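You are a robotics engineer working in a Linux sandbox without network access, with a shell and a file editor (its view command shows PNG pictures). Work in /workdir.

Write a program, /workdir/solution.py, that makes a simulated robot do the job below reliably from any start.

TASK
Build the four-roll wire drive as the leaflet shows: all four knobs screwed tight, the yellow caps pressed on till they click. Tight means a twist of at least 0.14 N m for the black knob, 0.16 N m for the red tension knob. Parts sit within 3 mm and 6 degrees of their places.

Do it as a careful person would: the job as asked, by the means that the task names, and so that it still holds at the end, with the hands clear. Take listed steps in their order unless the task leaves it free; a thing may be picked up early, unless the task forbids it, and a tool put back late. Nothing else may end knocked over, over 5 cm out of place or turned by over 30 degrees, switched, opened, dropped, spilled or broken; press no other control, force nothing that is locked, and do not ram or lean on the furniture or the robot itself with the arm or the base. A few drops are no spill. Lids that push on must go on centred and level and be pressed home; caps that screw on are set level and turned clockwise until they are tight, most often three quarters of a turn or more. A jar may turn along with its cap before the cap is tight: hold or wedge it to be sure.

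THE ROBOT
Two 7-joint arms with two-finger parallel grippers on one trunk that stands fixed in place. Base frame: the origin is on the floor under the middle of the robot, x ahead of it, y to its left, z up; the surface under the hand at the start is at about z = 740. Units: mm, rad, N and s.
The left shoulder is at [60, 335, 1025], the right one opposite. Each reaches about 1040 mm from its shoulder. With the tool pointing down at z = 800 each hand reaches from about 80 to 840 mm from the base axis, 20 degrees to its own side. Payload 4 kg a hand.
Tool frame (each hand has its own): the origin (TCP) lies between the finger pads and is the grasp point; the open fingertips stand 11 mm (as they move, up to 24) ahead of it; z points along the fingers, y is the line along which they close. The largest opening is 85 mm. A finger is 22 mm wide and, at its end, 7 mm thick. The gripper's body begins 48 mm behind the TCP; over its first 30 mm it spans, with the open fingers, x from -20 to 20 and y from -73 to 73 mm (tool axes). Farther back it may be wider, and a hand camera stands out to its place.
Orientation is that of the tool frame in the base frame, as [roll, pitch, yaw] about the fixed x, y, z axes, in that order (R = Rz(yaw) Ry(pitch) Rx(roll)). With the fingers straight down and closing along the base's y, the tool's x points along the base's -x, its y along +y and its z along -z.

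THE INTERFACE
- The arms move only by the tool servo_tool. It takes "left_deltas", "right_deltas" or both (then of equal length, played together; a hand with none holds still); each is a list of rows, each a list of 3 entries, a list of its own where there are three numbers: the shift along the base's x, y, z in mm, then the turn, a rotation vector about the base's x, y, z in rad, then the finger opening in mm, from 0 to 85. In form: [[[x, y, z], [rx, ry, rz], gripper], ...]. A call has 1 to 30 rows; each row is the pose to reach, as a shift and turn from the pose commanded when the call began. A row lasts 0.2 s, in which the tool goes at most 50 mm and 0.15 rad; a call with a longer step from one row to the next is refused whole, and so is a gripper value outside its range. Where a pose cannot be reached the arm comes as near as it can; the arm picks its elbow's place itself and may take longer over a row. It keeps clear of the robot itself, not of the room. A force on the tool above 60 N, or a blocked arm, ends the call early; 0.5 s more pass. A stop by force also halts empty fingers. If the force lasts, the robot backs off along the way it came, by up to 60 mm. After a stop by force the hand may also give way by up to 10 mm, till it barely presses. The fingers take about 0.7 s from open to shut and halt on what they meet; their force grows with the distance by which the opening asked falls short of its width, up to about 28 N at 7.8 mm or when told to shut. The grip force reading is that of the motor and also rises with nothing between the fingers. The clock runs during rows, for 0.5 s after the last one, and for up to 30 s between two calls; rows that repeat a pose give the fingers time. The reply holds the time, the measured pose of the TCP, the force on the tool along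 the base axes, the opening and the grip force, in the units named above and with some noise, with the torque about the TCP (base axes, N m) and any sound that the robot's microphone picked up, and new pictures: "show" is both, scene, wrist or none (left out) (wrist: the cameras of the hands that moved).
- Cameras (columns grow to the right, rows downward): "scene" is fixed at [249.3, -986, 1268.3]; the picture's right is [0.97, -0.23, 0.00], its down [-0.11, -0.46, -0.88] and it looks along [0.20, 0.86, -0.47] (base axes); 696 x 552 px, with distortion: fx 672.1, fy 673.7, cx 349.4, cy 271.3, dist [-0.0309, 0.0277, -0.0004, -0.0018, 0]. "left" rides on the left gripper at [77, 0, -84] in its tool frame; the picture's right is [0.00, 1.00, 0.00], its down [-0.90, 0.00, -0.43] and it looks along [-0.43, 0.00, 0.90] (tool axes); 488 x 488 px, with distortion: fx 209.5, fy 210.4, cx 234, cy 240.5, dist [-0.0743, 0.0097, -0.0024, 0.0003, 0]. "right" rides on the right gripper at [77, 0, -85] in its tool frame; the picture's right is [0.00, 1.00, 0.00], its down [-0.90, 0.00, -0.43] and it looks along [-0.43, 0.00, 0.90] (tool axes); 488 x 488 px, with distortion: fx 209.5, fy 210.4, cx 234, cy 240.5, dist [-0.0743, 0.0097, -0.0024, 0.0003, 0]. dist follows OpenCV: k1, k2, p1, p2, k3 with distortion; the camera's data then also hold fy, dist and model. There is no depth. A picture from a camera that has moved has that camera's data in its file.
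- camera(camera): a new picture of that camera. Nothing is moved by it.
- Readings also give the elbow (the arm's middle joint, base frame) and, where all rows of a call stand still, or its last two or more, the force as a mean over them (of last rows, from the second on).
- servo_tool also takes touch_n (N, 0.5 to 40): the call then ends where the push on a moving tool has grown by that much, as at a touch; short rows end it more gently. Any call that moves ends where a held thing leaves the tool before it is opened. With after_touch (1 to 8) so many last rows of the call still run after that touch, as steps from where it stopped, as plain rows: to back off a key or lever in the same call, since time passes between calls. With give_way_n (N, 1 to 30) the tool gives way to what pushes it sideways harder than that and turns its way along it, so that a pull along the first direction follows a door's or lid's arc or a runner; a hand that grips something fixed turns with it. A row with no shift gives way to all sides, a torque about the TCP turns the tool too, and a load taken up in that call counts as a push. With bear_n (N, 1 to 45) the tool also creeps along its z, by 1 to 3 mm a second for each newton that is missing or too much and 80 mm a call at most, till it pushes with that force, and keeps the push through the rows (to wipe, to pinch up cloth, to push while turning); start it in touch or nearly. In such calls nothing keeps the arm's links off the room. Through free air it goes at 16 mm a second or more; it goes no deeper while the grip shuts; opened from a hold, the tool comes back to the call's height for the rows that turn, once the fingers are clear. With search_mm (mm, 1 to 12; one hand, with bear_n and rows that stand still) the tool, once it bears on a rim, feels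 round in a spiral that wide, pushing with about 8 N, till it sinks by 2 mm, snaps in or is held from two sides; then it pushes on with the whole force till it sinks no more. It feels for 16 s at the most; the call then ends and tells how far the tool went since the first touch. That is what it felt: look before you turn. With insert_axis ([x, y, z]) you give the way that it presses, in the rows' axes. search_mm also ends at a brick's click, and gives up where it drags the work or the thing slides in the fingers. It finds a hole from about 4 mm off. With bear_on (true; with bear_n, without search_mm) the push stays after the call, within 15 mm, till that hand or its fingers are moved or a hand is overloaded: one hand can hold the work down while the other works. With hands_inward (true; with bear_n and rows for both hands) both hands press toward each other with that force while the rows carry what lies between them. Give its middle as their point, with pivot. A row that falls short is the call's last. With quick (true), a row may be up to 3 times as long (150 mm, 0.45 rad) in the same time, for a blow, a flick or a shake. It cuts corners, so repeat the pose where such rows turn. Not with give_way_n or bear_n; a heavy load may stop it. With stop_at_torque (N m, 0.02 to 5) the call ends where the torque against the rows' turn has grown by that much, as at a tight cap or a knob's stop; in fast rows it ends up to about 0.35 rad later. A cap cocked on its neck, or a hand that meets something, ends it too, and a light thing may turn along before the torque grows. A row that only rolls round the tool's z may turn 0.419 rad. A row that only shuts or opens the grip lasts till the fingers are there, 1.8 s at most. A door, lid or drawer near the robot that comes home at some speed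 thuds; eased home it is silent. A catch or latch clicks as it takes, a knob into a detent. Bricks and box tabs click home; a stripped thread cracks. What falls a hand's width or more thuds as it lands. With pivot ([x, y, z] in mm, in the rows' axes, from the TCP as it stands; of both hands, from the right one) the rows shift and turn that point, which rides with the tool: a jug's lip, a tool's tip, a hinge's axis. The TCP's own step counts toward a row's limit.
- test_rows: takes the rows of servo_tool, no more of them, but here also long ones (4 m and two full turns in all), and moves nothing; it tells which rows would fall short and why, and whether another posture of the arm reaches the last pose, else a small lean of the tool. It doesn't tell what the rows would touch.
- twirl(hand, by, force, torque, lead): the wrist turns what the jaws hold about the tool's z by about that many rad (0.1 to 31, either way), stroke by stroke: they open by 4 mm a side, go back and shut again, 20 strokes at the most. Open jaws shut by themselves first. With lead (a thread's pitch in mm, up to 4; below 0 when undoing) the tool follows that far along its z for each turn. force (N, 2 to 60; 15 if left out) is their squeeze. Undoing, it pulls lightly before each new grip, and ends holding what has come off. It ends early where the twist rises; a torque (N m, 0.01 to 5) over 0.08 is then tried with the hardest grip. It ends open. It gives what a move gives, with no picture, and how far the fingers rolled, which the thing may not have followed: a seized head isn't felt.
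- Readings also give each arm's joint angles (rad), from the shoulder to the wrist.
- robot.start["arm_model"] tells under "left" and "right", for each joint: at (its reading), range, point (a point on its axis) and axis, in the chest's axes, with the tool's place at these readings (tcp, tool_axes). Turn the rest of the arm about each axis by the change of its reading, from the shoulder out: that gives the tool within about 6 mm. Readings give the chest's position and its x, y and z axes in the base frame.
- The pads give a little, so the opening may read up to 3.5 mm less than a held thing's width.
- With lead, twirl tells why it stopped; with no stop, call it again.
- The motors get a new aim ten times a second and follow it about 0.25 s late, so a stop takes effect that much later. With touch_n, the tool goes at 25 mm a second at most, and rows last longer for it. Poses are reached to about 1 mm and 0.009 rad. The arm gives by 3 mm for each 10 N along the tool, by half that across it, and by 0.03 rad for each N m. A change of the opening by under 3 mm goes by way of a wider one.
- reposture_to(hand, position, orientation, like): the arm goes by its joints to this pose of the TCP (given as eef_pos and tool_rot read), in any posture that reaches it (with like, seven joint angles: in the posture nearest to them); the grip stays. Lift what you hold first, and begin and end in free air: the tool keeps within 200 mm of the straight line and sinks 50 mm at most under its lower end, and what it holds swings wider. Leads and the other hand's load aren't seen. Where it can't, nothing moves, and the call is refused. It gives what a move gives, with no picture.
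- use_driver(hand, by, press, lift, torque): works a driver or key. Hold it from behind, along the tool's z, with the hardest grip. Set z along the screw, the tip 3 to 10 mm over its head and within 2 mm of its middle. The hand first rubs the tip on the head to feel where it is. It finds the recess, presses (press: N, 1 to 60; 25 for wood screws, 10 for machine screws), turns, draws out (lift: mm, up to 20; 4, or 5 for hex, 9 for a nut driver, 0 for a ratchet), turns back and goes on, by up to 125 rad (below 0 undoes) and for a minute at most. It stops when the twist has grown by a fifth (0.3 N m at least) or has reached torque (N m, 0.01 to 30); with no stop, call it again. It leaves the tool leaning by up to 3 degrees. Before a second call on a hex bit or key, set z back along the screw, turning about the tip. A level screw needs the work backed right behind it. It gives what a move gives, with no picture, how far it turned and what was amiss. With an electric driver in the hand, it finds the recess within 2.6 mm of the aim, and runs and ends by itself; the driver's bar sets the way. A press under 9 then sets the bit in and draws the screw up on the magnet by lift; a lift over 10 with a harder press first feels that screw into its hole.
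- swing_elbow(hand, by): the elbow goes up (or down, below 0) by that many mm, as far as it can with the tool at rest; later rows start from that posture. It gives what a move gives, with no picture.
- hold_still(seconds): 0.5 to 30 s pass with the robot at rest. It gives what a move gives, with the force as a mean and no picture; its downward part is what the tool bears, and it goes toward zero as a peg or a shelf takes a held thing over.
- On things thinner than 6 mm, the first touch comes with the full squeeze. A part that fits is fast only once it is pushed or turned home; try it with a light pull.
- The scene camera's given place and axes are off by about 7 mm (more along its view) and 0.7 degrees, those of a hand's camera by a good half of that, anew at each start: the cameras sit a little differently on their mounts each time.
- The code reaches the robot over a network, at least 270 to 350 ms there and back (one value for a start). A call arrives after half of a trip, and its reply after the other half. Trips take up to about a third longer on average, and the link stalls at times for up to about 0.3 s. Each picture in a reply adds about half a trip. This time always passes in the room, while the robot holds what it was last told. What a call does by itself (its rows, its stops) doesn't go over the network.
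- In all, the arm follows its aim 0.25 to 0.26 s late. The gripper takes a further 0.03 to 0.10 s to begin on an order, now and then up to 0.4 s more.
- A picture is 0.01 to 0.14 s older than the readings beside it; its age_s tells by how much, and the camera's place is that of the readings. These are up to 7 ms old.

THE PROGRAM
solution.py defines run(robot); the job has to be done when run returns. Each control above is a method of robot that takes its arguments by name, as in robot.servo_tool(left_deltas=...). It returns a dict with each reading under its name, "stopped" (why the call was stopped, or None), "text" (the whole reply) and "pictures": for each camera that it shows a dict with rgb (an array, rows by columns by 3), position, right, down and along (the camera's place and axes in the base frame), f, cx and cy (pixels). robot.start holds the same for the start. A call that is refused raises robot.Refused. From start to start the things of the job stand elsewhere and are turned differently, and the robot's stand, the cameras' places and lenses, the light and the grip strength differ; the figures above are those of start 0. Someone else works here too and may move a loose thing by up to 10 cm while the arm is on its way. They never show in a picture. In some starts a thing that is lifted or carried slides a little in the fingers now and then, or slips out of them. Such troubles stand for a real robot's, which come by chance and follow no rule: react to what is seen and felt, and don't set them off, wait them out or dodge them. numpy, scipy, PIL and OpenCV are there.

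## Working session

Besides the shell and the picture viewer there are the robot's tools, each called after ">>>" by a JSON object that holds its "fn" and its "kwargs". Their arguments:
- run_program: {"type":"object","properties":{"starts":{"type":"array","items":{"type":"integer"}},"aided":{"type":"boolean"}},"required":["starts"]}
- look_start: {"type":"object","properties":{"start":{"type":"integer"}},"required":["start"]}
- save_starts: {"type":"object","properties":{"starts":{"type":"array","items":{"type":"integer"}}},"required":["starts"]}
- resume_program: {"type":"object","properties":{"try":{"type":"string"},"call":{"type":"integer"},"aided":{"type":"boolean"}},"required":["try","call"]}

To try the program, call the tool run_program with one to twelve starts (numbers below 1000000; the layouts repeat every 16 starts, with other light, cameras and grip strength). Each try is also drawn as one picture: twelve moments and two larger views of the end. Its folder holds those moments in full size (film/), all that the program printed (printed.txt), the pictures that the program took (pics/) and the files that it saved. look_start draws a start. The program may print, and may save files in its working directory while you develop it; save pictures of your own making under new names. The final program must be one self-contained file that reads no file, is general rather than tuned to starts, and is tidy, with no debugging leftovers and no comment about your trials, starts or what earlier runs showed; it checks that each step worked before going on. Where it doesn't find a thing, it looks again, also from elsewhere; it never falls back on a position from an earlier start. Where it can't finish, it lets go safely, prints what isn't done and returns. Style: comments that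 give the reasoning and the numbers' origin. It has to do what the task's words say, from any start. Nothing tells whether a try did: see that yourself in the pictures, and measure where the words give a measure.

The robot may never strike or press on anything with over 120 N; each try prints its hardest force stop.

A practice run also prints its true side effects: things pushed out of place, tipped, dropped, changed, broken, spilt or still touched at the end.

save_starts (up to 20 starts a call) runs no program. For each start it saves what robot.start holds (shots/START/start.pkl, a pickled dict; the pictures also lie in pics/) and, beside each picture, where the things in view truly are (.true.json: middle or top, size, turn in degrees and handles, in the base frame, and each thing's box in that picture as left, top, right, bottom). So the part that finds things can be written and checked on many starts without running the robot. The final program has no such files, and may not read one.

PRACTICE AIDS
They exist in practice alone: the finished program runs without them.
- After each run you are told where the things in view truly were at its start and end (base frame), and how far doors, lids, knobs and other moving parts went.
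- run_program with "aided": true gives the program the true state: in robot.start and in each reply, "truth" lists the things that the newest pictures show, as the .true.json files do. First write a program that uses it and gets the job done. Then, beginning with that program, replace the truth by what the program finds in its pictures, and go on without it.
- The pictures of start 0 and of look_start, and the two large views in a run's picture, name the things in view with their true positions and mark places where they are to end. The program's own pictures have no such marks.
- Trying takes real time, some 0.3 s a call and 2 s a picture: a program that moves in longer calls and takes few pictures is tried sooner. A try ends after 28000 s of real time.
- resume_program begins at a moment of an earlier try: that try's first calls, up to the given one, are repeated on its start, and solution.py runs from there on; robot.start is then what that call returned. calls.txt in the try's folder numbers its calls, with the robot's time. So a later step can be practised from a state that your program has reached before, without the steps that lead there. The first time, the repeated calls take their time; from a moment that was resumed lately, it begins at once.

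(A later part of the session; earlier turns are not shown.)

>>> {"fn": "run_program", "kwargs": {"starts": [3012,3013,3014,3015,3016,3017,3018,3019,3020,3021,3022,3023]}}

```text
start 3012: the program ran to its end; ended at 966 s after 270 calls; force stops 0; side effects: none; picture: runs/025_start3012/film.png
truly, at the start (base frame, mm): brass pinion middle [386.0, -193.0, 755.0], turned -152.0 degrees; white wire guide middle [372.0, -108.0, 758.0], turned 46.0 degrees; white gear middle [582.0, 343.0, 756.0], turned 66.0 degrees; grooved drive roll middle [702.0, 157.0, 756.0], turned -145.0 degrees; pressure arm middle [511.0, 303.0, 767.0], turned 73.0 degrees; black pressure roll middle [379.0, 312.0, 752.0], turned -129.0 degrees; brass wire guide middle [472.0, -109.0, 768.0], turned 82.0 degrees; white gear middle [697.0, -55.0, 756.0], turned 151.0 degrees; grooved drive roll middle [446.0, -34.0, 756.0], turned -154.0 degrees; pressure arm middle [649.0, -255.0, 767.0], turned -90.0 degrees; black pressure roll middle [667.0, -360.0, 752.0], turned -37.0 degrees; brass wire guide middle [415.0, 26.0, 768.0], turned -179.0 degrees; black knob middle [771.0, 299.0, 752.0], turned -132.0 degrees; yellow axle cap middle [700.0, 379.0, 758.0], turned -107.0 degrees; red tension knob middle [658.0, 467.0, 763.0], turned -38.0 degrees; black knob middle [747.0, -165.0, 753.0], turned -86.0 degrees
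truly, at the end (base frame, mm): brass pinion middle [561.0, 40.0, 806.0], turned -97.0 degrees; white wire guide middle [595.0, 40.0, 818.0], turned 90.0 degrees; white gear middle [574.0, 85.0, 806.0], turned 20.0 degrees; grooved drive roll middle [574.0, 85.0, 818.0], turned -114.0 degrees; pressure arm middle [615.0, 99.0, 817.0], turned 90.0 degrees; black pressure roll middle [614.0, 85.0, 818.0], turned -130.0 degrees; brass wire guide middle [595.0, -42.0, 818.0], turned 90.0 degrees; white gear middle [574.0, -5.0, 806.0], turned -149.0 degrees; grooved drive roll middle [574.0, -5.0, 818.0], turned -138.0 degrees; pressure arm middle [615.0, -19.0, 817.0], turned -90.0 degrees; black pressure roll middle [615.0, -5.0, 818.0], turned 22.0 degrees; brass wire guide middle [595.0, 122.0, 818.0], turned -90.0 degrees; black knob middle [574.0, 85.0, 837.0], turned -176.0 degrees; yellow axle cap middle [615.0, 85.0, 832.0], turned -62.0 degrees; red tension knob middle [615.0, 144.0, 835.0], turned -16.0 degrees; black knob middle [574.0, -5.0, 837.0], turned 71.0 degrees
The wire drive is built.

start 3013: the program ran to its end; ended at 880 s after 259 calls; force stops 0; side effects: none; picture: runs/025_start3013/film.png
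truly, at the start (base frame, mm): brass pinion middle [553.0, 37.0, 756.0], turned 51.0 degrees; white wire guide middle [263.0, -230.0, 768.0], turned 110.0 degrees; white gear middle [576.0, 261.0, 754.0], turned 132.0 degrees; grooved drive roll middle [246.0, 311.0, 756.0], turned 38.0 degrees; pressure arm middle [525.0, 406.0, 764.0], turned 106.0 degrees; black pressure roll middle [391.0, 396.0, 751.0], turned -94.0 degrees; brass wire guide middle [425.0, 155.0, 768.0], turned -108.0 degrees; white gear middle [324.0, -221.0, 756.0], turned 58.0 degrees; grooved drive roll middle [406.0, -433.0, 746.0], turned 66.0 degrees; pressure arm middle [491.0, -380.0, 767.0], turned 54.0 degrees; black pressure roll middle [324.0, -365.0, 756.0], turned 88.0 degrees; brass wire guide middle [252.0, -68.0, 768.0], turned -117.0 degrees; black knob middle [593.0, -27.0, 753.0], turned -92.0 degrees; yellow axle cap middle [279.0, -9.0, 758.0], turned 17.0 degrees; red tension knob middle [418.0, 338.0, 773.0], turned -167.0 degrees; black knob middle [403.0, -241.0, 762.0], turned -163.0 degrees
truly, at the end (base frame, mm): brass pinion middle [411.0, -10.0, 806.0], turned 95.0 degrees; white wire guide middle [445.0, -10.0, 818.0], turned 90.0 degrees; white gear middle [424.0, 35.0, 806.0], turned 88.0 degrees; grooved drive roll middle [425.0, 35.0, 818.0], turned -8.0 degrees; pressure arm middle [465.0, 49.0, 817.0], turned 90.0 degrees; black pressure roll middle [465.0, 35.0, 818.0], turned -51.0 degrees; brass wire guide middle [444.0, 72.0, 818.0], turned -90.0 degrees; white gear middle [424.0, -55.0, 806.0], turned 88.0 degrees; grooved drive roll middle [425.0, -55.0, 818.0], turned 51.0 degrees; pressure arm middle [465.0, -69.0, 817.0], turned -90.0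 degrees; black pressure roll middle [465.0, -55.0, 818.0], turned 115.0 degrees; brass wire guide middle [445.0, -92.0, 818.0], turned -90.0 degrees; black knob middle [424.0, 35.0, 837.0], turned -137.0 degrees; yellow axle cap middle [465.0, -55.0, 832.0], turned -15.0 degrees; red tension knob middle [465.0, 94.0, 835.0], turned -137.0 degrees; black knob middle [424.0, -55.0, 836.0], turned -118.0 degrees
The wire drive is built.

start 3014: the program ran to its end; ended at 956 s after 262 calls; force stops 0; side effects: none; picture: runs/025_start3014/film.png
truly, at the start (base frame, mm): brass pinion middle [247.0, -243.0, 756.0], turned -26.0 degrees; white wire guide middle [221.0, -187.0, 758.0], turned -90.0 degrees; white gear middle [382.0, 188.0, 756.0], turned 68.0 degrees; grooved drive roll middle [526.0, 265.0, 756.0], turned 81.0 degrees; pressure arm middle [579.0, 352.0, 766.0], turned -160.0 degrees; black pressure roll middle [384.0, 261.0, 756.0], turned 29.0 degrees; brass wire guide middle [261.0, -126.0, 768.0], turned 35.0 degrees; white gear middle [455.0, -187.0, 756.0], turned 16.0 degrees; grooved drive roll middle [543.0, -77.0, 756.0], turned 116.0 degrees; pressure arm middle [317.0, -234.0, 767.0], turned 71.0 degrees; black pressure roll middle [449.0, -456.0, 746.0], turned -109.0 degrees; brass wire guide middle [310.0, -13.0, 768.0], turned -120.0 degrees; black knob middle [216.0, 134.0, 752.0], turned -137.0 degrees; yellow axle cap middle [432.0, 309.0, 758.0], turned -88.0 degrees; red tension knob middle [288.0, 144.0, 773.0], turned 106.0 degrees; black knob middle [587.0, -259.0, 752.0], turned -121.0 degrees
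truly, at the end (base frame, mm): brass pinion middle [411.0, -10.0, 806.0], turned 17.0 degrees; white wire guide middle [445.0, -10.0, 818.0], turned -90.0 degrees; white gear middle [425.0, 35.0, 806.0], turned 53.0 degrees; grooved drive roll middle [425.0, 35.0, 818.0], turned 51.0 degrees; pressure arm middle [466.0, 49.0, 817.0], turned 90.0 degrees; black pressure roll middle [466.0, 34.0, 818.0], turned -14.0 degrees; brass wire guide middle [446.0, -92.0, 818.0], turned 90.0 degrees; white gear middle [425.0, -55.0, 806.0], turned -15.0 degrees; grooved drive roll middle [425.0, -55.0, 818.0], turned 175.0 degrees; pressure arm middle [466.0, -70.0, 817.0], turned -90.0 degrees; black pressure roll middle [466.0, -56.0, 818.0], turned -76.0 degrees; brass wire guide middle [446.0, 72.0, 818.0], turned -90.0 degrees; black knob middle [425.0, 35.0, 837.0], turned -19.0 degrees; yellow axle cap middle [466.0, 35.0, 832.0], turned -133.0 degrees; red tension knob middle [466.0, 94.0, 835.0], turned 137.0 degrees; black knob middle [425.0, -55.0, 836.0], turned -76.0 degrees
white gear: stopped in row 8 (right hand): the held thing left the tool
The wire drive is built.

start 3015: the program ran to its end; ended at 1171 s after 307 calls; force stops 0; side effects: none; picture: runs/025_start3015/film.png
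truly, at the start (base frame, mm): brass pinion middle [272.0, -178.0, 756.0], turned -52.0 degrees; white wire guide middle [528.0, 89.0, 768.0], turned 142.0 degrees; white gear middle [310.0, 304.0, 756.0], turned 89.0 degrees; grooved drive roll middle [227.0, 43.0, 752.0], turned -68.0 degrees; pressure arm middle [369.0, 417.0, 767.0], turned -158.0 degrees; black pressure roll middle [223.0, 281.0, 751.0], turned -104.0 degrees; brass wire guide middle [549.0, 379.0, 768.0], turned 109.0 degrees; white gear middle [552.0, -36.0, 756.0], turned -154.0 degrees; grooved drive roll middle [374.0, -313.0, 756.0], turned -178.0 degrees; pressure arm middle [380.0, -187.0, 767.0], turned 152.0 degrees; black pressure roll middle [229.0, -107.0, 752.0], turned -166.0 degrees; brass wire guide middle [291.0, 105.0, 768.0], turned 139.0 degrees; black knob middle [335.0, 74.0, 762.0], turned -154.0 degrees; yellow axle cap middle [285.0, 193.0, 758.0], turned 0.0 degrees; red tension knob middle [480.0, 382.0, 773.0], turned -58.0 degrees; black knob middle [338.0, -114.0, 762.0], turned 19.0 degrees
truly, at the end (base frame, mm): brass pinion middle [411.0, 41.0, 806.0], turned -70.0 degrees; white wire guide middle [445.0, 40.0, 818.0], turned 90.0 degrees; white gear middle [425.0, 86.0, 806.0], turned 64.0 degrees; grooved drive roll middle [425.0, 86.0, 818.0], turned -6.0 degrees; pressure arm middle [465.0, 100.0, 817.0], turned 91.0 degrees; black pressure roll middle [465.0, 85.0, 818.0], turned -68.0 degrees; brass wire guide middle [445.0, 122.0, 818.0], turned 90.0 degrees; white gear middle [425.0, -5.0, 806.0], turned -108.0 degrees; grooved drive roll middle [425.0, -4.0, 818.0], turned -178.0 degrees; pressure arm middle [466.0, -18.0, 817.0], turned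 -90.0 degrees; black pressure roll middle [466.0, -4.0, 818.0], turned -151.0 degrees; brass wire guide middle [446.0, -42.0, 818.0], turned 90.0 degrees; black knob middle [424.0, 86.0, 836.0], turned -126.0 degrees; yellow axle cap middle [465.0, 86.0, 832.0], turned 56.0 degrees; red tension knob middle [465.0, 145.0, 835.0], turned -37.0 degrees; black knob middle [425.0, -4.0, 837.0], turned 74.0 degrees
white gear: stopped in row 13 (right hand): the held thing left the tool
black pressure roll: stopped in row 4 (right hand): the held thing left the tool
yellow axle cap: the fingers did not close on it as they should
The wire drive is built.

start 3016: the program ran to its end; ended at 856 s after 255 calls; force stops 0; side effects: none; picture: runs/025_start3016/film.png
truly, at the start (base frame, mm): brass pinion middle [340.0, -363.0, 756.0], turned 174.0 degrees; white wire guide middle [555.0, -309.0, 768.0], turned -80.0 degrees; white gear middle [488.0, 20.0, 756.0], turned -48.0 degrees; grooved drive roll middle [396.0, 74.0, 756.0], turned -54.0 degrees; pressure arm middle [401.0, 205.0, 767.0], turned -74.0 degrees; black pressure roll middle [552.0, 143.0, 756.0], turned -155.0 degrees; brass wire guide middle [523.0, -67.0, 768.0], turned -56.0 degrees; white gear middle [543.0, -201.0, 756.0], turned 36.0 degrees; grooved drive roll middle [230.0, -245.0, 753.0], turned 118.0 degrees; pressure arm middle [405.0, -435.0, 767.0], turned -96.0 degrees; black pressure roll middle [590.0, -518.0, 746.0], turned 97.0 degrees; brass wire guide middle [291.0, -379.0, 768.0], turned 179.0 degrees; black knob middle [306.0, 176.0, 762.0], turned -176.0 degrees; yellow axle cap middle [241.0, -48.0, 758.0], turned 81.0 degrees; red tension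 knob middle [273.0, -179.0, 773.0], turned 8.0 degrees; black knob middle [284.0, -514.0, 762.0], turned -161.0 degrees
truly, at the end (base frame, mm): brass pinion middle [411.0, -159.0, 806.0], turned -158.0 degrees; white wire guide middle [446.0, -160.0, 818.0], turned -90.0 degrees; white gear middle [425.0, -114.0, 806.0], turned -77.0 degrees; grooved drive roll middle [425.0, -115.0, 818.0], turned -84.0 degrees; pressure arm middle [466.0, -100.0, 817.0], turned 89.0 degrees; black pressure roll middle [467.0, -114.0, 818.0], turned 170.0 degrees; brass wire guide middle [446.0, -77.0, 818.0], turned -90.0 degrees; white gear middle [425.0, -205.0, 806.0], turned 96.0 degrees; grooved drive roll middle [425.0, -204.0, 818.0], turned 38.0 degrees; pressure arm middle [465.0, -219.0, 817.0], turned -90.0 degrees; black pressure roll middle [466.0, -205.0, 818.0], turned 98.0 degrees; brass wire guide middle [445.0, -242.0, 818.0], turned 90.0 degrees; black knob middle [425.0, -115.0, 836.0], turned -108.0 degrees; yellow axle cap middle [466.0, -114.0, 832.0], turned 66.0 degrees; red tension knob middle [467.0, -56.0, 835.0], turned 21.0 degrees; black knob middle [425.0, -205.0, 836.0], turned -94.0 degrees
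The wire drive is built.

start 3017: the program ran to its end; ended at 842 s after 246 calls; force stops 0; side effects: none; picture: runs/025_start3017/film.png
truly, at the start (base frame, mm): brass pinion middle [646.0, 106.0, 756.0], turned 89.0 degrees; white wire guide middle [408.0, 75.0, 768.0], turned -62.0 degrees; white gear middle [597.0, 241.0, 756.0], turned -119.0 degrees; grooved drive roll middle [642.0, 18.0, 756.0], turned 7.0 degrees; pressure arm middle [641.0, 361.0, 767.0], turned 69.0 degrees; black pressure roll middle [559.0, 376.0, 756.0], turned 67.0 degrees; brass wire guide middle [365.0, 162.0, 768.0], turned 37.0 degrees; white gear middle [655.0, -346.0, 756.0], turned 135.0 degrees; grooved drive roll middle [341.0, -261.0, 756.0], turned -51.0 degrees; pressure arm middle [432.0, -363.0, 767.0], turned 7.0 degrees; black pressure roll middle [491.0, -246.0, 756.0], turned 167.0 degrees; brass wire guide middle [444.0, 7.0, 768.0], turned 67.0 degrees; black knob middle [505.0, 245.0, 762.0], turned -146.0 degrees; yellow axle cap middle [328.0, 62.0, 748.0], turned -97.0 degrees; red tension knob middle [405.0, 312.0, 773.0], turned -47.0 degrees; black knob middle [525.0, -423.0, 752.0], turned 146.0 degrees
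truly, at the end (base frame, mm): brass pinion middle [510.0, -10.0, 806.0], turned 136.0 degrees; white wire guide middle [545.0, -9.0, 818.0], turned -90.0 degrees; white gear middle [524.0, 36.0, 806.0], turned -88.0 degrees; grooved drive roll middle [524.0, 35.0, 818.0], turned -49.0 degrees; pressure arm middle [564.0, 49.0, 817.0], turned 90.0 degrees; black pressure roll middle [564.0, 36.0, 818.0], turned 69.0 degrees; brass wire guide middle [544.0, 73.0, 818.0], turned 90.0 degrees; white gear middle [524.0, -55.0, 806.0], turned -180.0 degrees; grooved drive roll middle [524.0, -55.0, 818.0], turned -7.0 degrees; pressure arm middle [564.0, -69.0, 817.0], turned -90.0 degrees; black pressure roll middle [564.0, -55.0, 818.0], turned 153.0 degrees; brass wire guide middle [544.0, -91.0, 818.0], turned 90.0 degrees; black knob middle [524.0, 35.0, 837.0], turned -109.0 degrees; yellow axle cap middle [564.0, 35.0, 832.0], turned -97.0 degrees; red tension knob middle [564.0, 95.0, 835.0], turned -13.0 degrees; black knob middle [524.0, -55.0, 836.0], turned -129.0 degrees
The wire drive is built.

start 3018: the program ran to its end; ended at 832 s after 237 calls; force stops 0; side effects: none; picture: runs/025_start3018/film.png
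truly, at the start (base frame, mm): brass pinion middle [565.0, 79.0, 756.0], turned -18.0 degrees; white wire guide middle [361.0, -227.0, 768.0], turned -171.0 degrees; white gear middle [273.0, 247.0, 756.0], turned 63.0 degrees; grooved drive roll middle [411.0, 206.0, 756.0], turned 20.0 degrees; pressure arm middle [413.0, 456.0, 759.0], turned -171.0 degrees; black pressure roll middle [376.0, 327.0, 756.0], turned -172.0 degrees; brass wire guide middle [457.0, 256.0, 768.0], turned -108.0 degrees; white gear middle [556.0, -168.0, 756.0], turned 93.0 degrees; grooved drive roll middle [548.0, -397.0, 746.0], turned -136.0 degrees; pressure arm middle [265.0, -224.0, 767.0], turned -53.0 degrees; black pressure roll middle [454.0, -276.0, 756.0], turned 6.0 degrees; brass wire guide middle [346.0, 19.0, 768.0], turned -30.0 degrees; black knob middle [261.0, 336.0, 762.0], turned 18.0 degrees; yellow axle cap middle [218.0, -15.0, 748.0], turned 79.0 degrees; red tension knob middle [565.0, 171.0, 773.0], turned 172.0 degrees; black knob middle [566.0, -248.0, 762.0], turned -84.0 degrees
truly, at the end (base frame, mm): brass pinion middle [411.0, 40.0, 806.0], turned -3.0 degrees; white wire guide middle [445.0, 40.0, 818.0], turned -90.0 degrees; white gear middle [425.0, 85.0, 806.0], turned 77.0 degrees; grooved drive roll middle [425.0, 85.0, 818.0], turned 5.0 degrees; pressure arm middle [466.0, 99.0, 817.0], turned 90.0 degrees; black pressure roll middle [466.0, 85.0, 818.0], turned -129.0 degrees; brass wire guide middle [445.0, 122.0, 818.0], turned -90.0 degrees; white gear middle [424.0, -5.0, 806.0], turned 123.0 degrees; grooved drive roll middle [424.0, -5.0, 818.0], turned -166.0 degrees; pressure arm middle [465.0, -19.0, 817.0], turned -90.0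 degrees; black pressure roll middle [465.0, -5.0, 818.0], turned -11.0 degrees; brass wire guide middle [445.0, -42.0, 818.0], turned -90.0 degrees; black knob middle [425.0, 85.0, 837.0], turned 109.0 degrees; yellow axle cap middle [466.0, 85.0, 832.0], turned 79.0 degrees; red tension knob middle [466.0, 144.0, 835.0], turned 174.0 degrees; black knob middle [425.0, -5.0, 837.0], turned -32.0 degrees
The wire drive is built.

start 3019: the program ran to its end; ended at 901 s after 285 calls; force stops 0; side effects: none; picture: runs/025_start3019/film.png
truly, at the start (base frame, mm): brass pinion middle [604.0, -181.0, 756.0], turned 130.0 degrees; white wire guide middle [381.0, -312.0, 768.0], turned -99.0 degrees; white gear middle [286.0, 194.0, 755.0], turned 177.0 degrees; grooved drive roll middle [628.0, 186.0, 753.0], turned 29.0 degrees; pressure arm middle [420.0, 97.0, 767.0], turned -84.0 degrees; black pressure roll middle [498.0, 214.0, 756.0], turned -156.0 degrees; brass wire guide middle [571.0, -44.0, 768.0], turned -29.0 degrees; white gear middle [358.0, -541.0, 746.0], turned 88.0 degrees; grooved drive roll middle [329.0, -453.0, 756.0], turned -116.0 degrees; pressure arm middle [566.0, -387.0, 767.0], turned 77.0 degrees; black pressure roll middle [474.0, -329.0, 756.0], turned 113.0 degrees; brass wire guide middle [268.0, 36.0, 758.0], turned 19.0 degrees; black knob middle [511.0, 347.0, 752.0], turned -88.0 degrees; yellow axle cap middle [399.0, -72.0, 758.0], turned 173.0 degrees; red tension knob middle [425.0, 209.0, 773.0], turned -91.0 degrees; black knob middle [658.0, -483.0, 754.0], turned -92.0 degrees
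truly, at the end (base frame, mm): brass pinion middle [460.0, -109.0, 806.0], turned 143.0 degrees; white wire guide middle [495.0, -110.0, 818.0], turned -90.0 degrees; white gear middle [474.0, -64.0, 806.0], turned 137.0 degrees; grooved drive roll middle [474.0, -64.0, 818.0], turned 81.0 degrees; pressure arm middle [514.0, -50.0, 817.0], turned 90.0 degrees; black pressure roll middle [514.0, -64.0, 818.0], turned -109.0 degrees; brass wire guide middle [495.0, -191.0, 818.0], turned -90.0 degrees; white gear middle [474.0, -154.0, 806.0], turned 44.0 degrees; grooved drive roll middle [474.0, -154.0, 818.0], turned -56.0 degrees; pressure arm middle [515.0, -168.0, 817.0], turned -90.0 degrees; black pressure roll middle [515.0, -154.0, 818.0], turned 82.0 degrees; brass wire guide middle [494.0, -28.0, 818.0], turned 90.0 degrees; black knob middle [474.0, -64.0, 836.0], turned -51.0 degrees; yellow axle cap middle [515.0, -154.0, 832.0], turned 173.0 degrees; red tension knob middle [515.0, -5.0, 835.0], turned -70.0 degrees; black knob middle [474.0, -154.0, 836.0], turned 10.0 degrees
The wire drive is built.

start 3020: the program ran to its end; ended at 827 s after 235 calls; force stops 0; side effects: none; picture: runs/025_start3020/film.png
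truly, at the start (base frame, mm): brass pinion middle [371.0, 64.0, 756.0], turned -36.0 degrees; white wire guide middle [584.0, -298.0, 768.0], turned 93.0 degrees; white gear middle [628.0, 127.0, 756.0], turned -45.0 degrees; grooved drive roll middle [490.0, 315.0, 756.0], turned 70.0 degrees; pressure arm middle [596.0, 297.0, 767.0], turned 36.0 degrees; black pressure roll middle [382.0, 293.0, 756.0], turned -24.0 degrees; brass wire guide middle [487.0, 205.0, 768.0], turned -83.0 degrees; white gear middle [584.0, -361.0, 756.0], turned 76.0 degrees; grooved drive roll middle [628.0, -129.0, 756.0], turned 3.0 degrees; pressure arm middle [391.0, -424.0, 767.0], turned 5.0 degrees; black pressure roll middle [479.0, -286.0, 756.0], turned 144.0 degrees; brass wire guide middle [685.0, -349.0, 758.0], turned 10.0 degrees; black knob middle [466.0, 102.0, 762.0], turned -105.0 degrees; yellow axle cap middle [660.0, -37.0, 758.0], turned 154.0 degrees; red tension knob middle [448.0, 150.0, 773.0], turned -170.0 degrees; black knob middle [426.0, -77.0, 762.0], turned 85.0 degrees
truly, at the end (base frame, mm): brass pinion middle [511.0, -60.0, 806.0], turned -67.0 degrees; white wire guide middle [545.0, -59.0, 818.0], turned 90.0 degrees; white gear middle [525.0, -15.0, 806.0], turned -14.0 degrees; grooved drive roll middle [524.0, -14.0, 818.0], turned 25.0 degrees; pressure arm middle [566.0, 0.0, 817.0], turned 90.0 degrees; black pressure roll middle [566.0, -14.0, 818.0], turned 38.0 degrees; brass wire guide middle [545.0, 22.0, 818.0], turned -90.0 degrees; white gear middle [524.0, -105.0, 806.0], turned 31.0 degrees; grooved drive roll middle [524.0, -105.0, 818.0], turned -86.0 degrees; pressure arm middle [565.0, -119.0, 817.0], turned -90.0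 degrees; black pressure roll middle [564.0, -105.0, 818.0], turned 113.0 degrees; brass wire guide middle [545.0, -141.0, 818.0], turned 90.0 degrees; black knob middle [524.0, -15.0, 837.0], turned -87.0 degrees; yellow axle cap middle [566.0, -14.0, 832.0], turned 169.0 degrees; red tension knob middle [565.0, 44.0, 835.0], turned -129.0 degrees; black knob middle [524.0, -105.0, 837.0], turned 143.0 degrees
The wire drive is built.

start 3021: the program ran to its end; ended at 963 s after 275 calls; force stops 0; side effects: none; picture: runs/025_start3021/film.png
truly, at the start (base frame, mm): brass pinion middle [458.0, -62.0, 756.0], turned 93.0 degrees; white wire guide middle [397.0, 208.0, 768.0], turned -105.0 degrees; white gear middle [698.0, 147.0, 756.0], turned 38.0 degrees; grooved drive roll middle [373.0, 6.0, 751.0], turned -57.0 degrees; pressure arm middle [729.0, 291.0, 766.0], turned 0.0 degrees; black pressure roll middle [547.0, 260.0, 756.0], turned -46.0 degrees; brass wire guide middle [459.0, 177.0, 768.0], turned 118.0 degrees; white gear middle [689.0, -73.0, 756.0], turned 178.0 degrees; grooved drive roll middle [658.0, -362.0, 756.0], turned 149.0 degrees; pressure arm middle [677.0, -287.0, 767.0], turned -157.0 degrees; black pressure roll middle [383.0, -325.0, 753.0], turned 147.0 degrees; brass wire guide middle [423.0, 146.0, 768.0], turned 16.0 degrees; black knob middle [747.0, 50.0, 753.0], turned 89.0 degrees; yellow axle cap middle [601.0, 378.0, 748.0], turned -165.0 degrees; red tension knob middle [593.0, 127.0, 773.0], turned 80.0 degrees; black knob middle [468.0, -171.0, 762.0], turned -119.0 degrees
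truly, at the end (base frame, mm): brass pinion middle [561.0, -59.0, 806.0], turned 76.0 degrees; white wire guide middle [595.0, -59.0, 818.0], turned -90.0 degrees; white gear middle [574.0, -14.0, 806.0], turned 9.0 degrees; grooved drive roll middle [574.0, -14.0, 818.0], turned -47.0 degrees; pressure arm middle [615.0, 0.0, 817.0], turned 90.0 degrees; black pressure roll middle [615.0, -14.0, 818.0], turned -92.0 degrees; brass wire guide middle [595.0, 23.0, 818.0], turned 90.0 degrees; white gear middle [574.0, -104.0, 806.0], turned -108.0 degrees; grooved drive roll middle [575.0, -104.0, 818.0], turned -166.0 degrees; pressure arm middle [615.0, -118.0, 817.0], turned -90.0 degrees; black pressure roll middle [615.0, -104.0, 818.0], turned 149.0 degrees; brass wire guide middle [595.0, -141.0, 818.0], turned 90.0 degrees; black knob middle [574.0, -14.0, 836.0], turned 138.0 degrees; yellow axle cap middle [615.0, -14.0, 832.0], turned 115.0 degrees; red tension knob middle [615.0, 45.0, 835.0], turned 64.0 degrees; black knob middle [574.0, -104.0, 837.0], turned -84.0 degrees
The wire drive is built.

start 3022: the program ran to its end; ended at 934 s after 266 calls; force stops 0; side effects: none; picture: runs/025_start3022/film.png
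truly, at the start (base frame, mm): brass pinion middle [277.0, 210.0, 756.0], turned -103.0 degrees; white wire guide middle [229.0, -72.0, 758.0], turned -112.0 degrees; white gear middle [419.0, 429.0, 746.0], turned 164.0 degrees; grooved drive roll middle [535.0, 373.0, 756.0], turned -11.0 degrees; pressure arm middle [287.0, 324.0, 767.0], turned -7.0 degrees; black pressure roll middle [516.0, 151.0, 756.0], turned -87.0 degrees; brass wire guide middle [365.0, 199.0, 768.0], turned 25.0 degrees; white gear middle [365.0, -359.0, 756.0], turned -117.0 degrees; grooved drive roll middle [476.0, -199.0, 756.0], turned -153.0 degrees; pressure arm middle [466.0, -370.0, 767.0], turned 149.0 degrees; black pressure roll middle [252.0, -227.0, 756.0], turned -61.0 degrees; brass wire guide middle [343.0, 89.0, 768.0], turned -34.0 degrees; black knob middle [215.0, 145.0, 752.0], turned -152.0 degrees; yellow axle cap middle [518.0, 83.0, 758.0], turned 125.0 degrees; red tension knob middle [408.0, 320.0, 773.0], turned -172.0 degrees; black knob middle [216.0, -149.0, 753.0], turned -85.0 degrees
truly, at the end (base frame, mm): brass pinion middle [412.0, -9.0, 806.0], turned -134.0 degrees; white wire guide middle [446.0, -9.0, 818.0], turned -90.0 degrees; white gear middle [425.0, 36.0, 806.0], turned 149.0 degrees; grooved drive roll middle [425.0, 36.0, 818.0], turned -72.0 degrees; pressure arm middle [466.0, 49.0, 817.0], turned 90.0 degrees; black pressure roll middle [465.0, 35.0, 818.0], turned -13.0 degrees; brass wire guide middle [445.0, 73.0, 818.0], turned 90.0 degrees; white gear middle [425.0, -54.0, 806.0], turned -72.0 degrees; grooved drive roll middle [425.0, -54.0, 818.0], turned -137.0 degrees; pressure arm middle [466.0, -69.0, 817.0],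 turned -90.0 degrees; black pressure roll middle [465.0, -55.0, 818.0], turned -14.0 degrees; brass wire guide middle [445.0, -91.0, 818.0], turned -90.0 degrees; black knob middle [425.0, 36.0, 836.0], turned -39.0 degrees; yellow axle cap middle [466.0, 35.0, 832.0], turned 125.0 degrees; red tension knob middle [466.0, 95.0, 835.0], turned -159.0 degrees; black knob middle [425.0, -54.0, 836.0], turned 173.0 degrees
white gear: the fingers did not close on it as they should
The wire drive is built.

start 3023: the program ran to its end; ended at 971 s after 269 calls; force stops 0; side effects: none; picture: runs/025_start3023/film.png
truly, at the start (base frame, mm): brass pinion middle [588.0, -297.0, 756.0], turned 121.0 degrees; white wire guide middle [646.0, -152.0, 768.0], turned -158.0 degrees; white gear middle [547.0, 207.0, 756.0], turned 165.0 degrees; grooved drive roll middle [639.0, 271.0, 756.0], turned 150.0 degrees; pressure arm middle [375.0, 190.0, 767.0], turned -168.0 degrees; black pressure roll middle [432.0, -24.0, 756.0], turned 55.0 degrees; brass wire guide middle [396.0, 148.0, 768.0], turned 15.0 degrees; white gear middle [759.0, -362.0, 746.0], turned 143.0 degrees; grooved drive roll middle [486.0, -280.0, 756.0], turned -178.0 degrees; pressure arm middle [517.0, -494.0, 767.0], turned 128.0 degrees; black pressure roll middle [374.0, -156.0, 756.0], turned -34.0 degrees; brass wire guide middle [325.0, -144.0, 758.0], turned 91.0 degrees; black knob middle [532.0, 56.0, 762.0], turned -92.0 degrees; yellow axle cap middle [628.0, 110.0, 758.0], turned 120.0 degrees; red tension knob middle [697.0, 50.0, 751.0], turned 94.0 degrees; black knob middle [464.0, -338.0, 762.0], turned 108.0 degrees
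truly, at the end (base frame, mm): brass pinion middle [511.0, -109.0, 806.0], turned 121.0 degrees; white wire guide middle [545.0, -109.0, 818.0], turned -90.0 degrees; white gear middle [524.0, -64.0, 806.0], turned 119.0 degrees; grooved drive roll middle [524.0, -64.0, 818.0], turned -149.0 degrees; pressure arm middle [565.0, -50.0, 817.0], turned 90.0 degrees; black pressure roll middle [565.0, -64.0, 818.0], turned 85.0 degrees; brass wire guide middle [544.0, -27.0, 818.0], turned 90.0 degrees; white gear middle [524.0, -154.0, 806.0], turned 159.0 degrees; grooved drive roll middle [524.0, -154.0, 818.0], turned 165.0 degrees; pressure arm middle [565.0, -168.0, 817.0], turned -90.0 degrees; black pressure roll middle [565.0, -154.0, 818.0], turned -5.0 degrees; brass wire guide middle [545.0, -191.0, 818.0], turned 90.0 degrees; black knob middle [524.0, -64.0, 837.0], turned -60.0 degrees; yellow axle cap middle [565.0, -64.0, 832.0], turned 150.0 degrees; red tension knob middle [565.0, -5.0, 835.0], turned 100.0 degrees; black knob middle [524.0, -154.0, 836.0], turned 153.0 degrees
black knob: it is no longer where it was seen
The wire drive is built.
```

```bash
cd /workdir/dev; python3 sm.py 025 -f | cut -c1-400; cat o2.txt | sed 's/array//g; s/  */ /g; s/\[ /[/g; s/[(),]//g' | cut -c1-150 | grep -A1 '^!!'; grep -c 'true (' o2.txt
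```

```text
== 025_start3012
  74 246.2s grooved drive roll | held [-0.08 0.06 -0.01 0.56] [-1.77 1.99 -0.04 0.69] SLID
  tw 5 0.15 0.25 0.28  tw 5 0.2 0.25 0.23  tw 10 0.3 0.16 0.37  tw 10 0.22 0.27 0.29final [-0.1, 0.58, 0.62, 0.0, 0.58, 0.59, -0.1, 0.74, 0.66, -0.9, 0.63, 0.73, 0.0, 0.68, 0.69, -0.1, 0.77, 0.71, -0.5, 0.55, 0.68, -0.4, 0.54, 0.65, 0.0, 0.77, 0.51, -0.1, 0.78, 0.57, -0.3, 0.64, 0.57, -0.1, 0.63, 0.56, -0.3, 0.84, 0.72, 0.3, 0.82, 0.72, -0.2, 0.91, 0.65, 0.4, 0.87, 0.66, -0.4, 0.95, 0.84, -0.2, 0.
  END 270 965.4s/1895
== 025_start3013
  55 178.6s pressure arm | held [1.73 0.36 0.04 0.52] [-0.76 4.62 0. 0.74] SLID
  tw 5 0.23 0.25 0.2  tw 6 0.23 0.19 0.25  tw 8 0.24 0.23 0.27  tw 8 0.28 0.31 0.24final [0.1, 0.59, 0.62, 0.1, 0.58, 0.61, 0.2, 0.75, 0.69, -0.3, 0.65, 0.7, -0.4, 0.63, 0.7, 0.1, 0.71, 0.66, 0.0, 0.56, 0.66, -0.1, 0.54, 0.63, 0.1, 0.79, 0.48, 0.6, 0.79, 0.54, -0.0, 0.62, 0.58, -0.1, 0.64, 0.56, 0.1, 0.87, 0.78, 0.2, 0.82, 0.73, 0.3, 0.9, 0.75, 0.3, 0.88, 0.69, 0.1, 0.94, 0.86, -0.2, 0.93, 0.86]
  END 259 879.3s/1865
== 025_start3014
  19 87.7s white gear | SETBACK stopped in row 8 (right hand): the held thing left the tool
  tw 9 0.2 0.24 0.23  tw 6 0.21 0.23 0.25  tw 9 0.22 0.26 0.26  tw 9 0.21 0.27 0.25final [0.4, 0.59, 0.61, 0.4, 0.57, 0.63, 0.2, 0.75, 0.69, -0.1, 0.68, 0.77, -0.4, 0.65, 0.83, -0.0, 0.73, 0.72, 0.1, 0.54, 0.68, -0.3, 0.55, 0.69, 0.7, 0.81, 0.6, 0.5, 0.8, 0.57, 0.2, 0.63, 0.66, -0.1, 0.64, 0.65, 0.2, 0.84, 0.82, 0.1, 0.84, 0.81, 0.3, 0.9, 0.71, 0.3, 0.87, 0.69, -0.1, 0.94, 0.91, -0.3, 0.93, 0.9]
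  END 262 955.7s/1967
== 025_start3015
  12 69.3s white gear | SETBACK stopped in row 13 (right hand): the held thing left the tool
  83 324.7s grooved drive roll | held [0.04 0.05 0. 0.5 ] [-1.9 2.66 -0.01 0.59] SLID
  101 377.8s grooved drive roll | placed rise inf 0.96 0.27
  104 388.5s grooved drive roll | PRESS -0.3
  113 425.1s black pressure roll | held [-0.21 0.09 0.01 0.58] [-2.05 2.4 -0.01 0.71] SLID
  127 461.4s black pressure roll | SETBACK stopped in row 4 (right hand): the held thing left the tool
  145 545.5s black pressure roll | held [-0.23 0.11 0.02 0.52] [-1.69 1.87 0. 0.62] SLID
  152 568.1s yellow axle cap | SETBACK the fingers did not close on it as they should
  tw 6 0.19 0.2 0.28  tw 5 0.21 0.24 0.24  tw 7 0.22 0.24 0.31  tw 7 0.19 0.3 0.29final [-0.0, 0.62, 0.63, 0.3, 0.61, 0.62, 0.2, 0.73, 0.71, -0.6, 0.7, 0.75, -0.4, 0.65, 0.67, 0.2, 0.74, 0.65, -0.2, 0.57, 0.63, -0.2, 0.56, 0.66, 0.5, 0.81, 0.51, 0.5, 0.82, 0.48, -0.2, 0.62, 0.62, -0.1, 0.61, 0.55, -0.0, 0.89, 0.72, 0.0, 0.86, 0.67, 0.1, 0.87, 0.69, 0.2, 0.84, 0.66, -0.1, 0.94, 0.86, -0.0, 0.9, 0.8
  END 307 1171.2s/2215
== 025_start3016
  84 265.1s grooved drive roll | held [-0.1 0.12 0. 0.65] [-1.48 2.08 -0.01 0.75] SLID
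  tw 5 0.19 0.27 0.25  tw 7 0.2 0.23 0.37  tw 8 0.29 0.23 0.31  tw 8 0.18 0.37 0.25final [0.1, 0.6, 0.6, -0.0, 0.61, 0.6, 0.0, 0.7, 0.68, -0.6, 0.63, 0.78, -0.3, 0.6, 0.74, 0.0, 0.74, 0.76, -0.1, 0.55, 0.66, -0.2, 0.55, 0.66, 0.3, 0.79, 0.57, 0.6, 0.8, 0.63, -0.1, 0.63, 0.57, -0.0, 0.63, 0.56, -0.1, 0.84, 0.79, 0.2, 0.81, 0.77, 0.0, 0.89, 0.69, 0.3, 0.87, 0.67, -0.3, 0.95, 0.88, -0.1, 0.94, 0.87]
  END 255 855.8s/1855
== 025_start3017
  87 282.0s black pressure roll | placed rise 2.1 0.94 0.49
  tw 4 0.19 0.22 0.28  tw 3 0.22 0.26 0.21  tw 15 0.2 0.3 0.3  tw 12 0.2 0.26 0.3final [0.0, 0.55, 0.61, 0.2, 0.57, 0.59, -0.1, 0.72, 0.7, -0.6, 0.62, 0.68, -0.2, 0.64, 0.72, 0.0, 0.73, 0.69, -0.2, 0.55, 0.69, -0.3, 0.54, 0.69, 0.5, 0.75, 0.52, -0.1, 0.77, 0.55, -0.1, 0.61, 0.54, -0.2, 0.61, 0.53, 0.0, 0.85, 0.77, 0.2, 0.81, 0.74, 0.1, 0.9, 0.65, 0.3, 0.87, 0.63, -0.1, 0.94, 0.89, -0.3, 0.92, 0.8]
  END 246 841.5s/1825
== 025_start3018
  11 60.1s white gear | held [-0.56 -0.08 0.01 0.46] [0.61 -1.56 0.03 0.55] SLID
  tw 4 0.21 0.21 0.26  tw 4 0.16 0.24 0.27  tw 9 0.26 0.27 0.29  tw 9 0.28 0.22 0.33final [-0.0, 0.59, 0.6, -0.3, 0.57, 0.6, -0.0, 0.73, 0.64, -0.3, 0.69, 0.73, -0.3, 0.65, 0.75, -0.0, 0.73, 0.77, -0.3, 0.55, 0.67, -0.5, 0.54, 0.67, 0.5, 0.78, 0.62, 0.2, 0.79, 0.56, 0.0, 0.63, 0.61, -0.3, 0.64, 0.63, 0.1, 0.88, 0.76, -0.1, 0.85, 0.78, 0.2, 0.9, 0.74, 0.1, 0.87, 0.69, -0.2, 0.95, 0.86, -0.4, 0.95, 
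  END 237 831.7s/1817
== 025_start3019
  81 244.8s grooved drive roll | held [-0.45 0.07 -0. 0.59] [-1.93 1.85 -0.03 0.7 ] SLID
  tw 9 0.18 0.24 0.29  tw 4 0.19 0.25 0.25  tw 20 0.17 0.16 0.18  tw 7 0.23 0.24 0.26final [0.3, 0.61, 0.59, 0.4, 0.59, 0.6, 0.3, 0.74, 0.68, -0.1, 0.66, 0.73, -0.2, 0.65, 0.76, 0.2, 0.75, 0.73, 0.1, 0.56, 0.73, -0.2, 0.55, 0.66, 0.8, 0.81, 0.61, 0.9, 0.81, 0.57, 0.1, 0.63, 0.66, 0.3, 0.63, 0.6, 0.3, 0.87, 0.78, 0.4, 0.84, 0.79, 0.4, 0.87, 0.7, 0.4, 0.86, 0.73, 0.1, 0.95, 0.9, -0.3, 0.93, 0.88]
  END 285 900.4s/1948
== 025_start3020
  tw 5 0.23 0.21 0.25  tw 5 0.2 0.25 0.23  tw 10 0.19 0.28 0.35  tw 7 0.2 0.24 0.29final [0.3, 0.56, 0.58, 0.4, 0.56, 0.57, 0.0, 0.7, 0.63, 0.1, 0.59, 0.75, -0.3, 0.62, 0.72, 0.1, 0.73, 0.78, -0.2, 0.54, 0.69, -0.3, 0.52, 0.69, 0.5, 0.77, 0.58, 0.1, 0.8, 0.58, 0.2, 0.63, 0.63, -0.1, 0.64, 0.63, 0.2, 0.84, 0.79, 0.1, 0.82, 0.79, 0.3, 0.9, 0.65, 0.3, 0.86, 0.68, -0.1, 0.95, 0.89, -0.5, 0.94, 0.88]
  END 235 826.5s/1809
== 025_start3021
  19 90.0s white gear | held [-0.22 -0.15 0. 0.49] [0.96 -1.7 0.01 0.57] SLID
  tw 9 0.21 0.21 0.3  tw 4 0.2 0.26 0.24  tw 10 0.21 0.29 0.24  tw 8 0.25 0.25 0.25final [0.2, 0.58, 0.57, 0.2, 0.6, 0.58, 0.2, 0.73, 0.61, -0.5, 0.65, 0.61, -0.3, 0.64, 0.7, 0.4, 0.74, 0.6, -0.2, 0.55, 0.57, -0.2, 0.54, 0.63, 0.6, 0.78, 0.53, 1.0, 0.8, 0.53, -0.2, 0.61, 0.49, 0.1, 0.63, 0.52, -0.0, 0.88, 0.67, 0.3, 0.84, 0.68, 0.1, 0.89, 0.63, 0.7, 0.85, 0.63, -0.2, 0.96, 0.83, 0.2, 0.94, 0.85]
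  END 275 962.9s/1925
== 025_start3022
  9 50.6s white gear | SETBACK the fingers did not close on it as they should
  tw 6 0.23 0.21 0.24  tw 5 0.23 0.23 0.27  tw 11 0.24 0.28 0.31  tw 10 0.22 0.28 0.28final [0.2, 0.53, 0.58, 0.2, 0.56, 0.58, 0.0, 0.72, 0.65, -0.2, 0.63, 0.75, -0.5, 0.66, 0.71, -0.1, 0.7, 0.74, -0.4, 0.55, 0.68, -0.4, 0.55, 0.7, 0.6, 0.75, 0.57, 0.5, 0.77, 0.61, -0.2, 0.62, 0.61, -0.3, 0.63, 0.63, -0.1, 0.85, 0.76, -0.1, 0.82, 0.76, 0.1, 0.91, 0.66, 0.2, 0.89, 0.69, -0.3, 0.94, 0.88, -0.3, 0.93
  END 266 933.9s/1924
== 025_start3023
  115 360.2s black knob | review 0.00 0.08
  115 360.2s black knob | SETBACK it is no longer where it was seen
  tw 5 0.21 0.26 0.27  tw 5 0.21 0.24 0.22  tw 9 0.27 0.2 0.35  tw 9 0.23 0.27 0.23final [0.2, 0.56, 0.59, 0.2, 0.6, 0.58, 0.1, 0.75, 0.7, -0.4, 0.65, 0.75, -0.3, 0.67, 0.77, 0.0, 0.73, 0.72, -0.2, 0.56, 0.69, -0.4, 0.55, 0.67, 0.7, 0.76, 0.52, -0.2, 0.8, 0.55, 0.1, 0.63, 0.62, -0.2, 0.63, 0.58, 0.2, 0.87, 0.78, 0.0, 0.83, 0.8, 0.4, 0.92, 0.74, 0.2, 0.87, 0.72, 0.0, 0.95, 0.92, -0.3, 0.94, 0.91]
  END 269 971.2s/1942
!! 2020 grooved roll true [8. 44. 26.] 136 peak [14 24 6] 0.24 None [216 '0.91 0.23' 208 '0.89 0.28'] 12
 2021 white gear true None peak [59 24 3] 0.23 None [-641 '0.18 0.19' -683 '0.19 0.18'] 16
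--
!! 2023 white gear true [-10. 45. 6.] 0 peak [-22 30 3] 0.91 None [1380 '0.84 0.24' 1340 '0.80 0.27'] 14
 2023 brass pinion true None peak [68 -9 48] 0.12 None [] 1
--
!! 2023 yellow cap true None peak [29 -45 33] 0.65 [30.4 -44.1 34.3] 19 [251 '0.88 0.45' 247 '0.86 0.43'] 12
 plan 56 True seat True
--
!! 2027 brass pinion true [-23. 0. 6.] 0 peak [-37 -3 3] 0.97 None [963 '0.76 0.30' 943 '0.75 0.29'] 10
 2027 brass guide true [53. 2. 18.] 0 peak [53 3 21] 0.81 [-0.5 -0.2 0.2] 1 [497 '0.78 0.72' 497 '0.78 0.72'] 11
--
!! 2029 white gear true [-10. 44. 6.] 0 peak [8 45 3] 0.98 None [1464 '0.87 0.24' 1421 '0.86 0.22'] 11
 2029 brass pinion true [-51. 0. 6.] 0 peak [-40 -9 6] 0.87 [-0.5 0.1 0.7] 2 [1393 '0.84 0.70' 1391 '0.84 0.70'] 10
--
!! 2029 yellow cap true None peak [-46 -54 12] 0.8 [-45.9 -53.7 7.6] 2 [316 '0.81 0.79' 316 '0.81 0.80'] 12
 plan 73 True seat False
25
```

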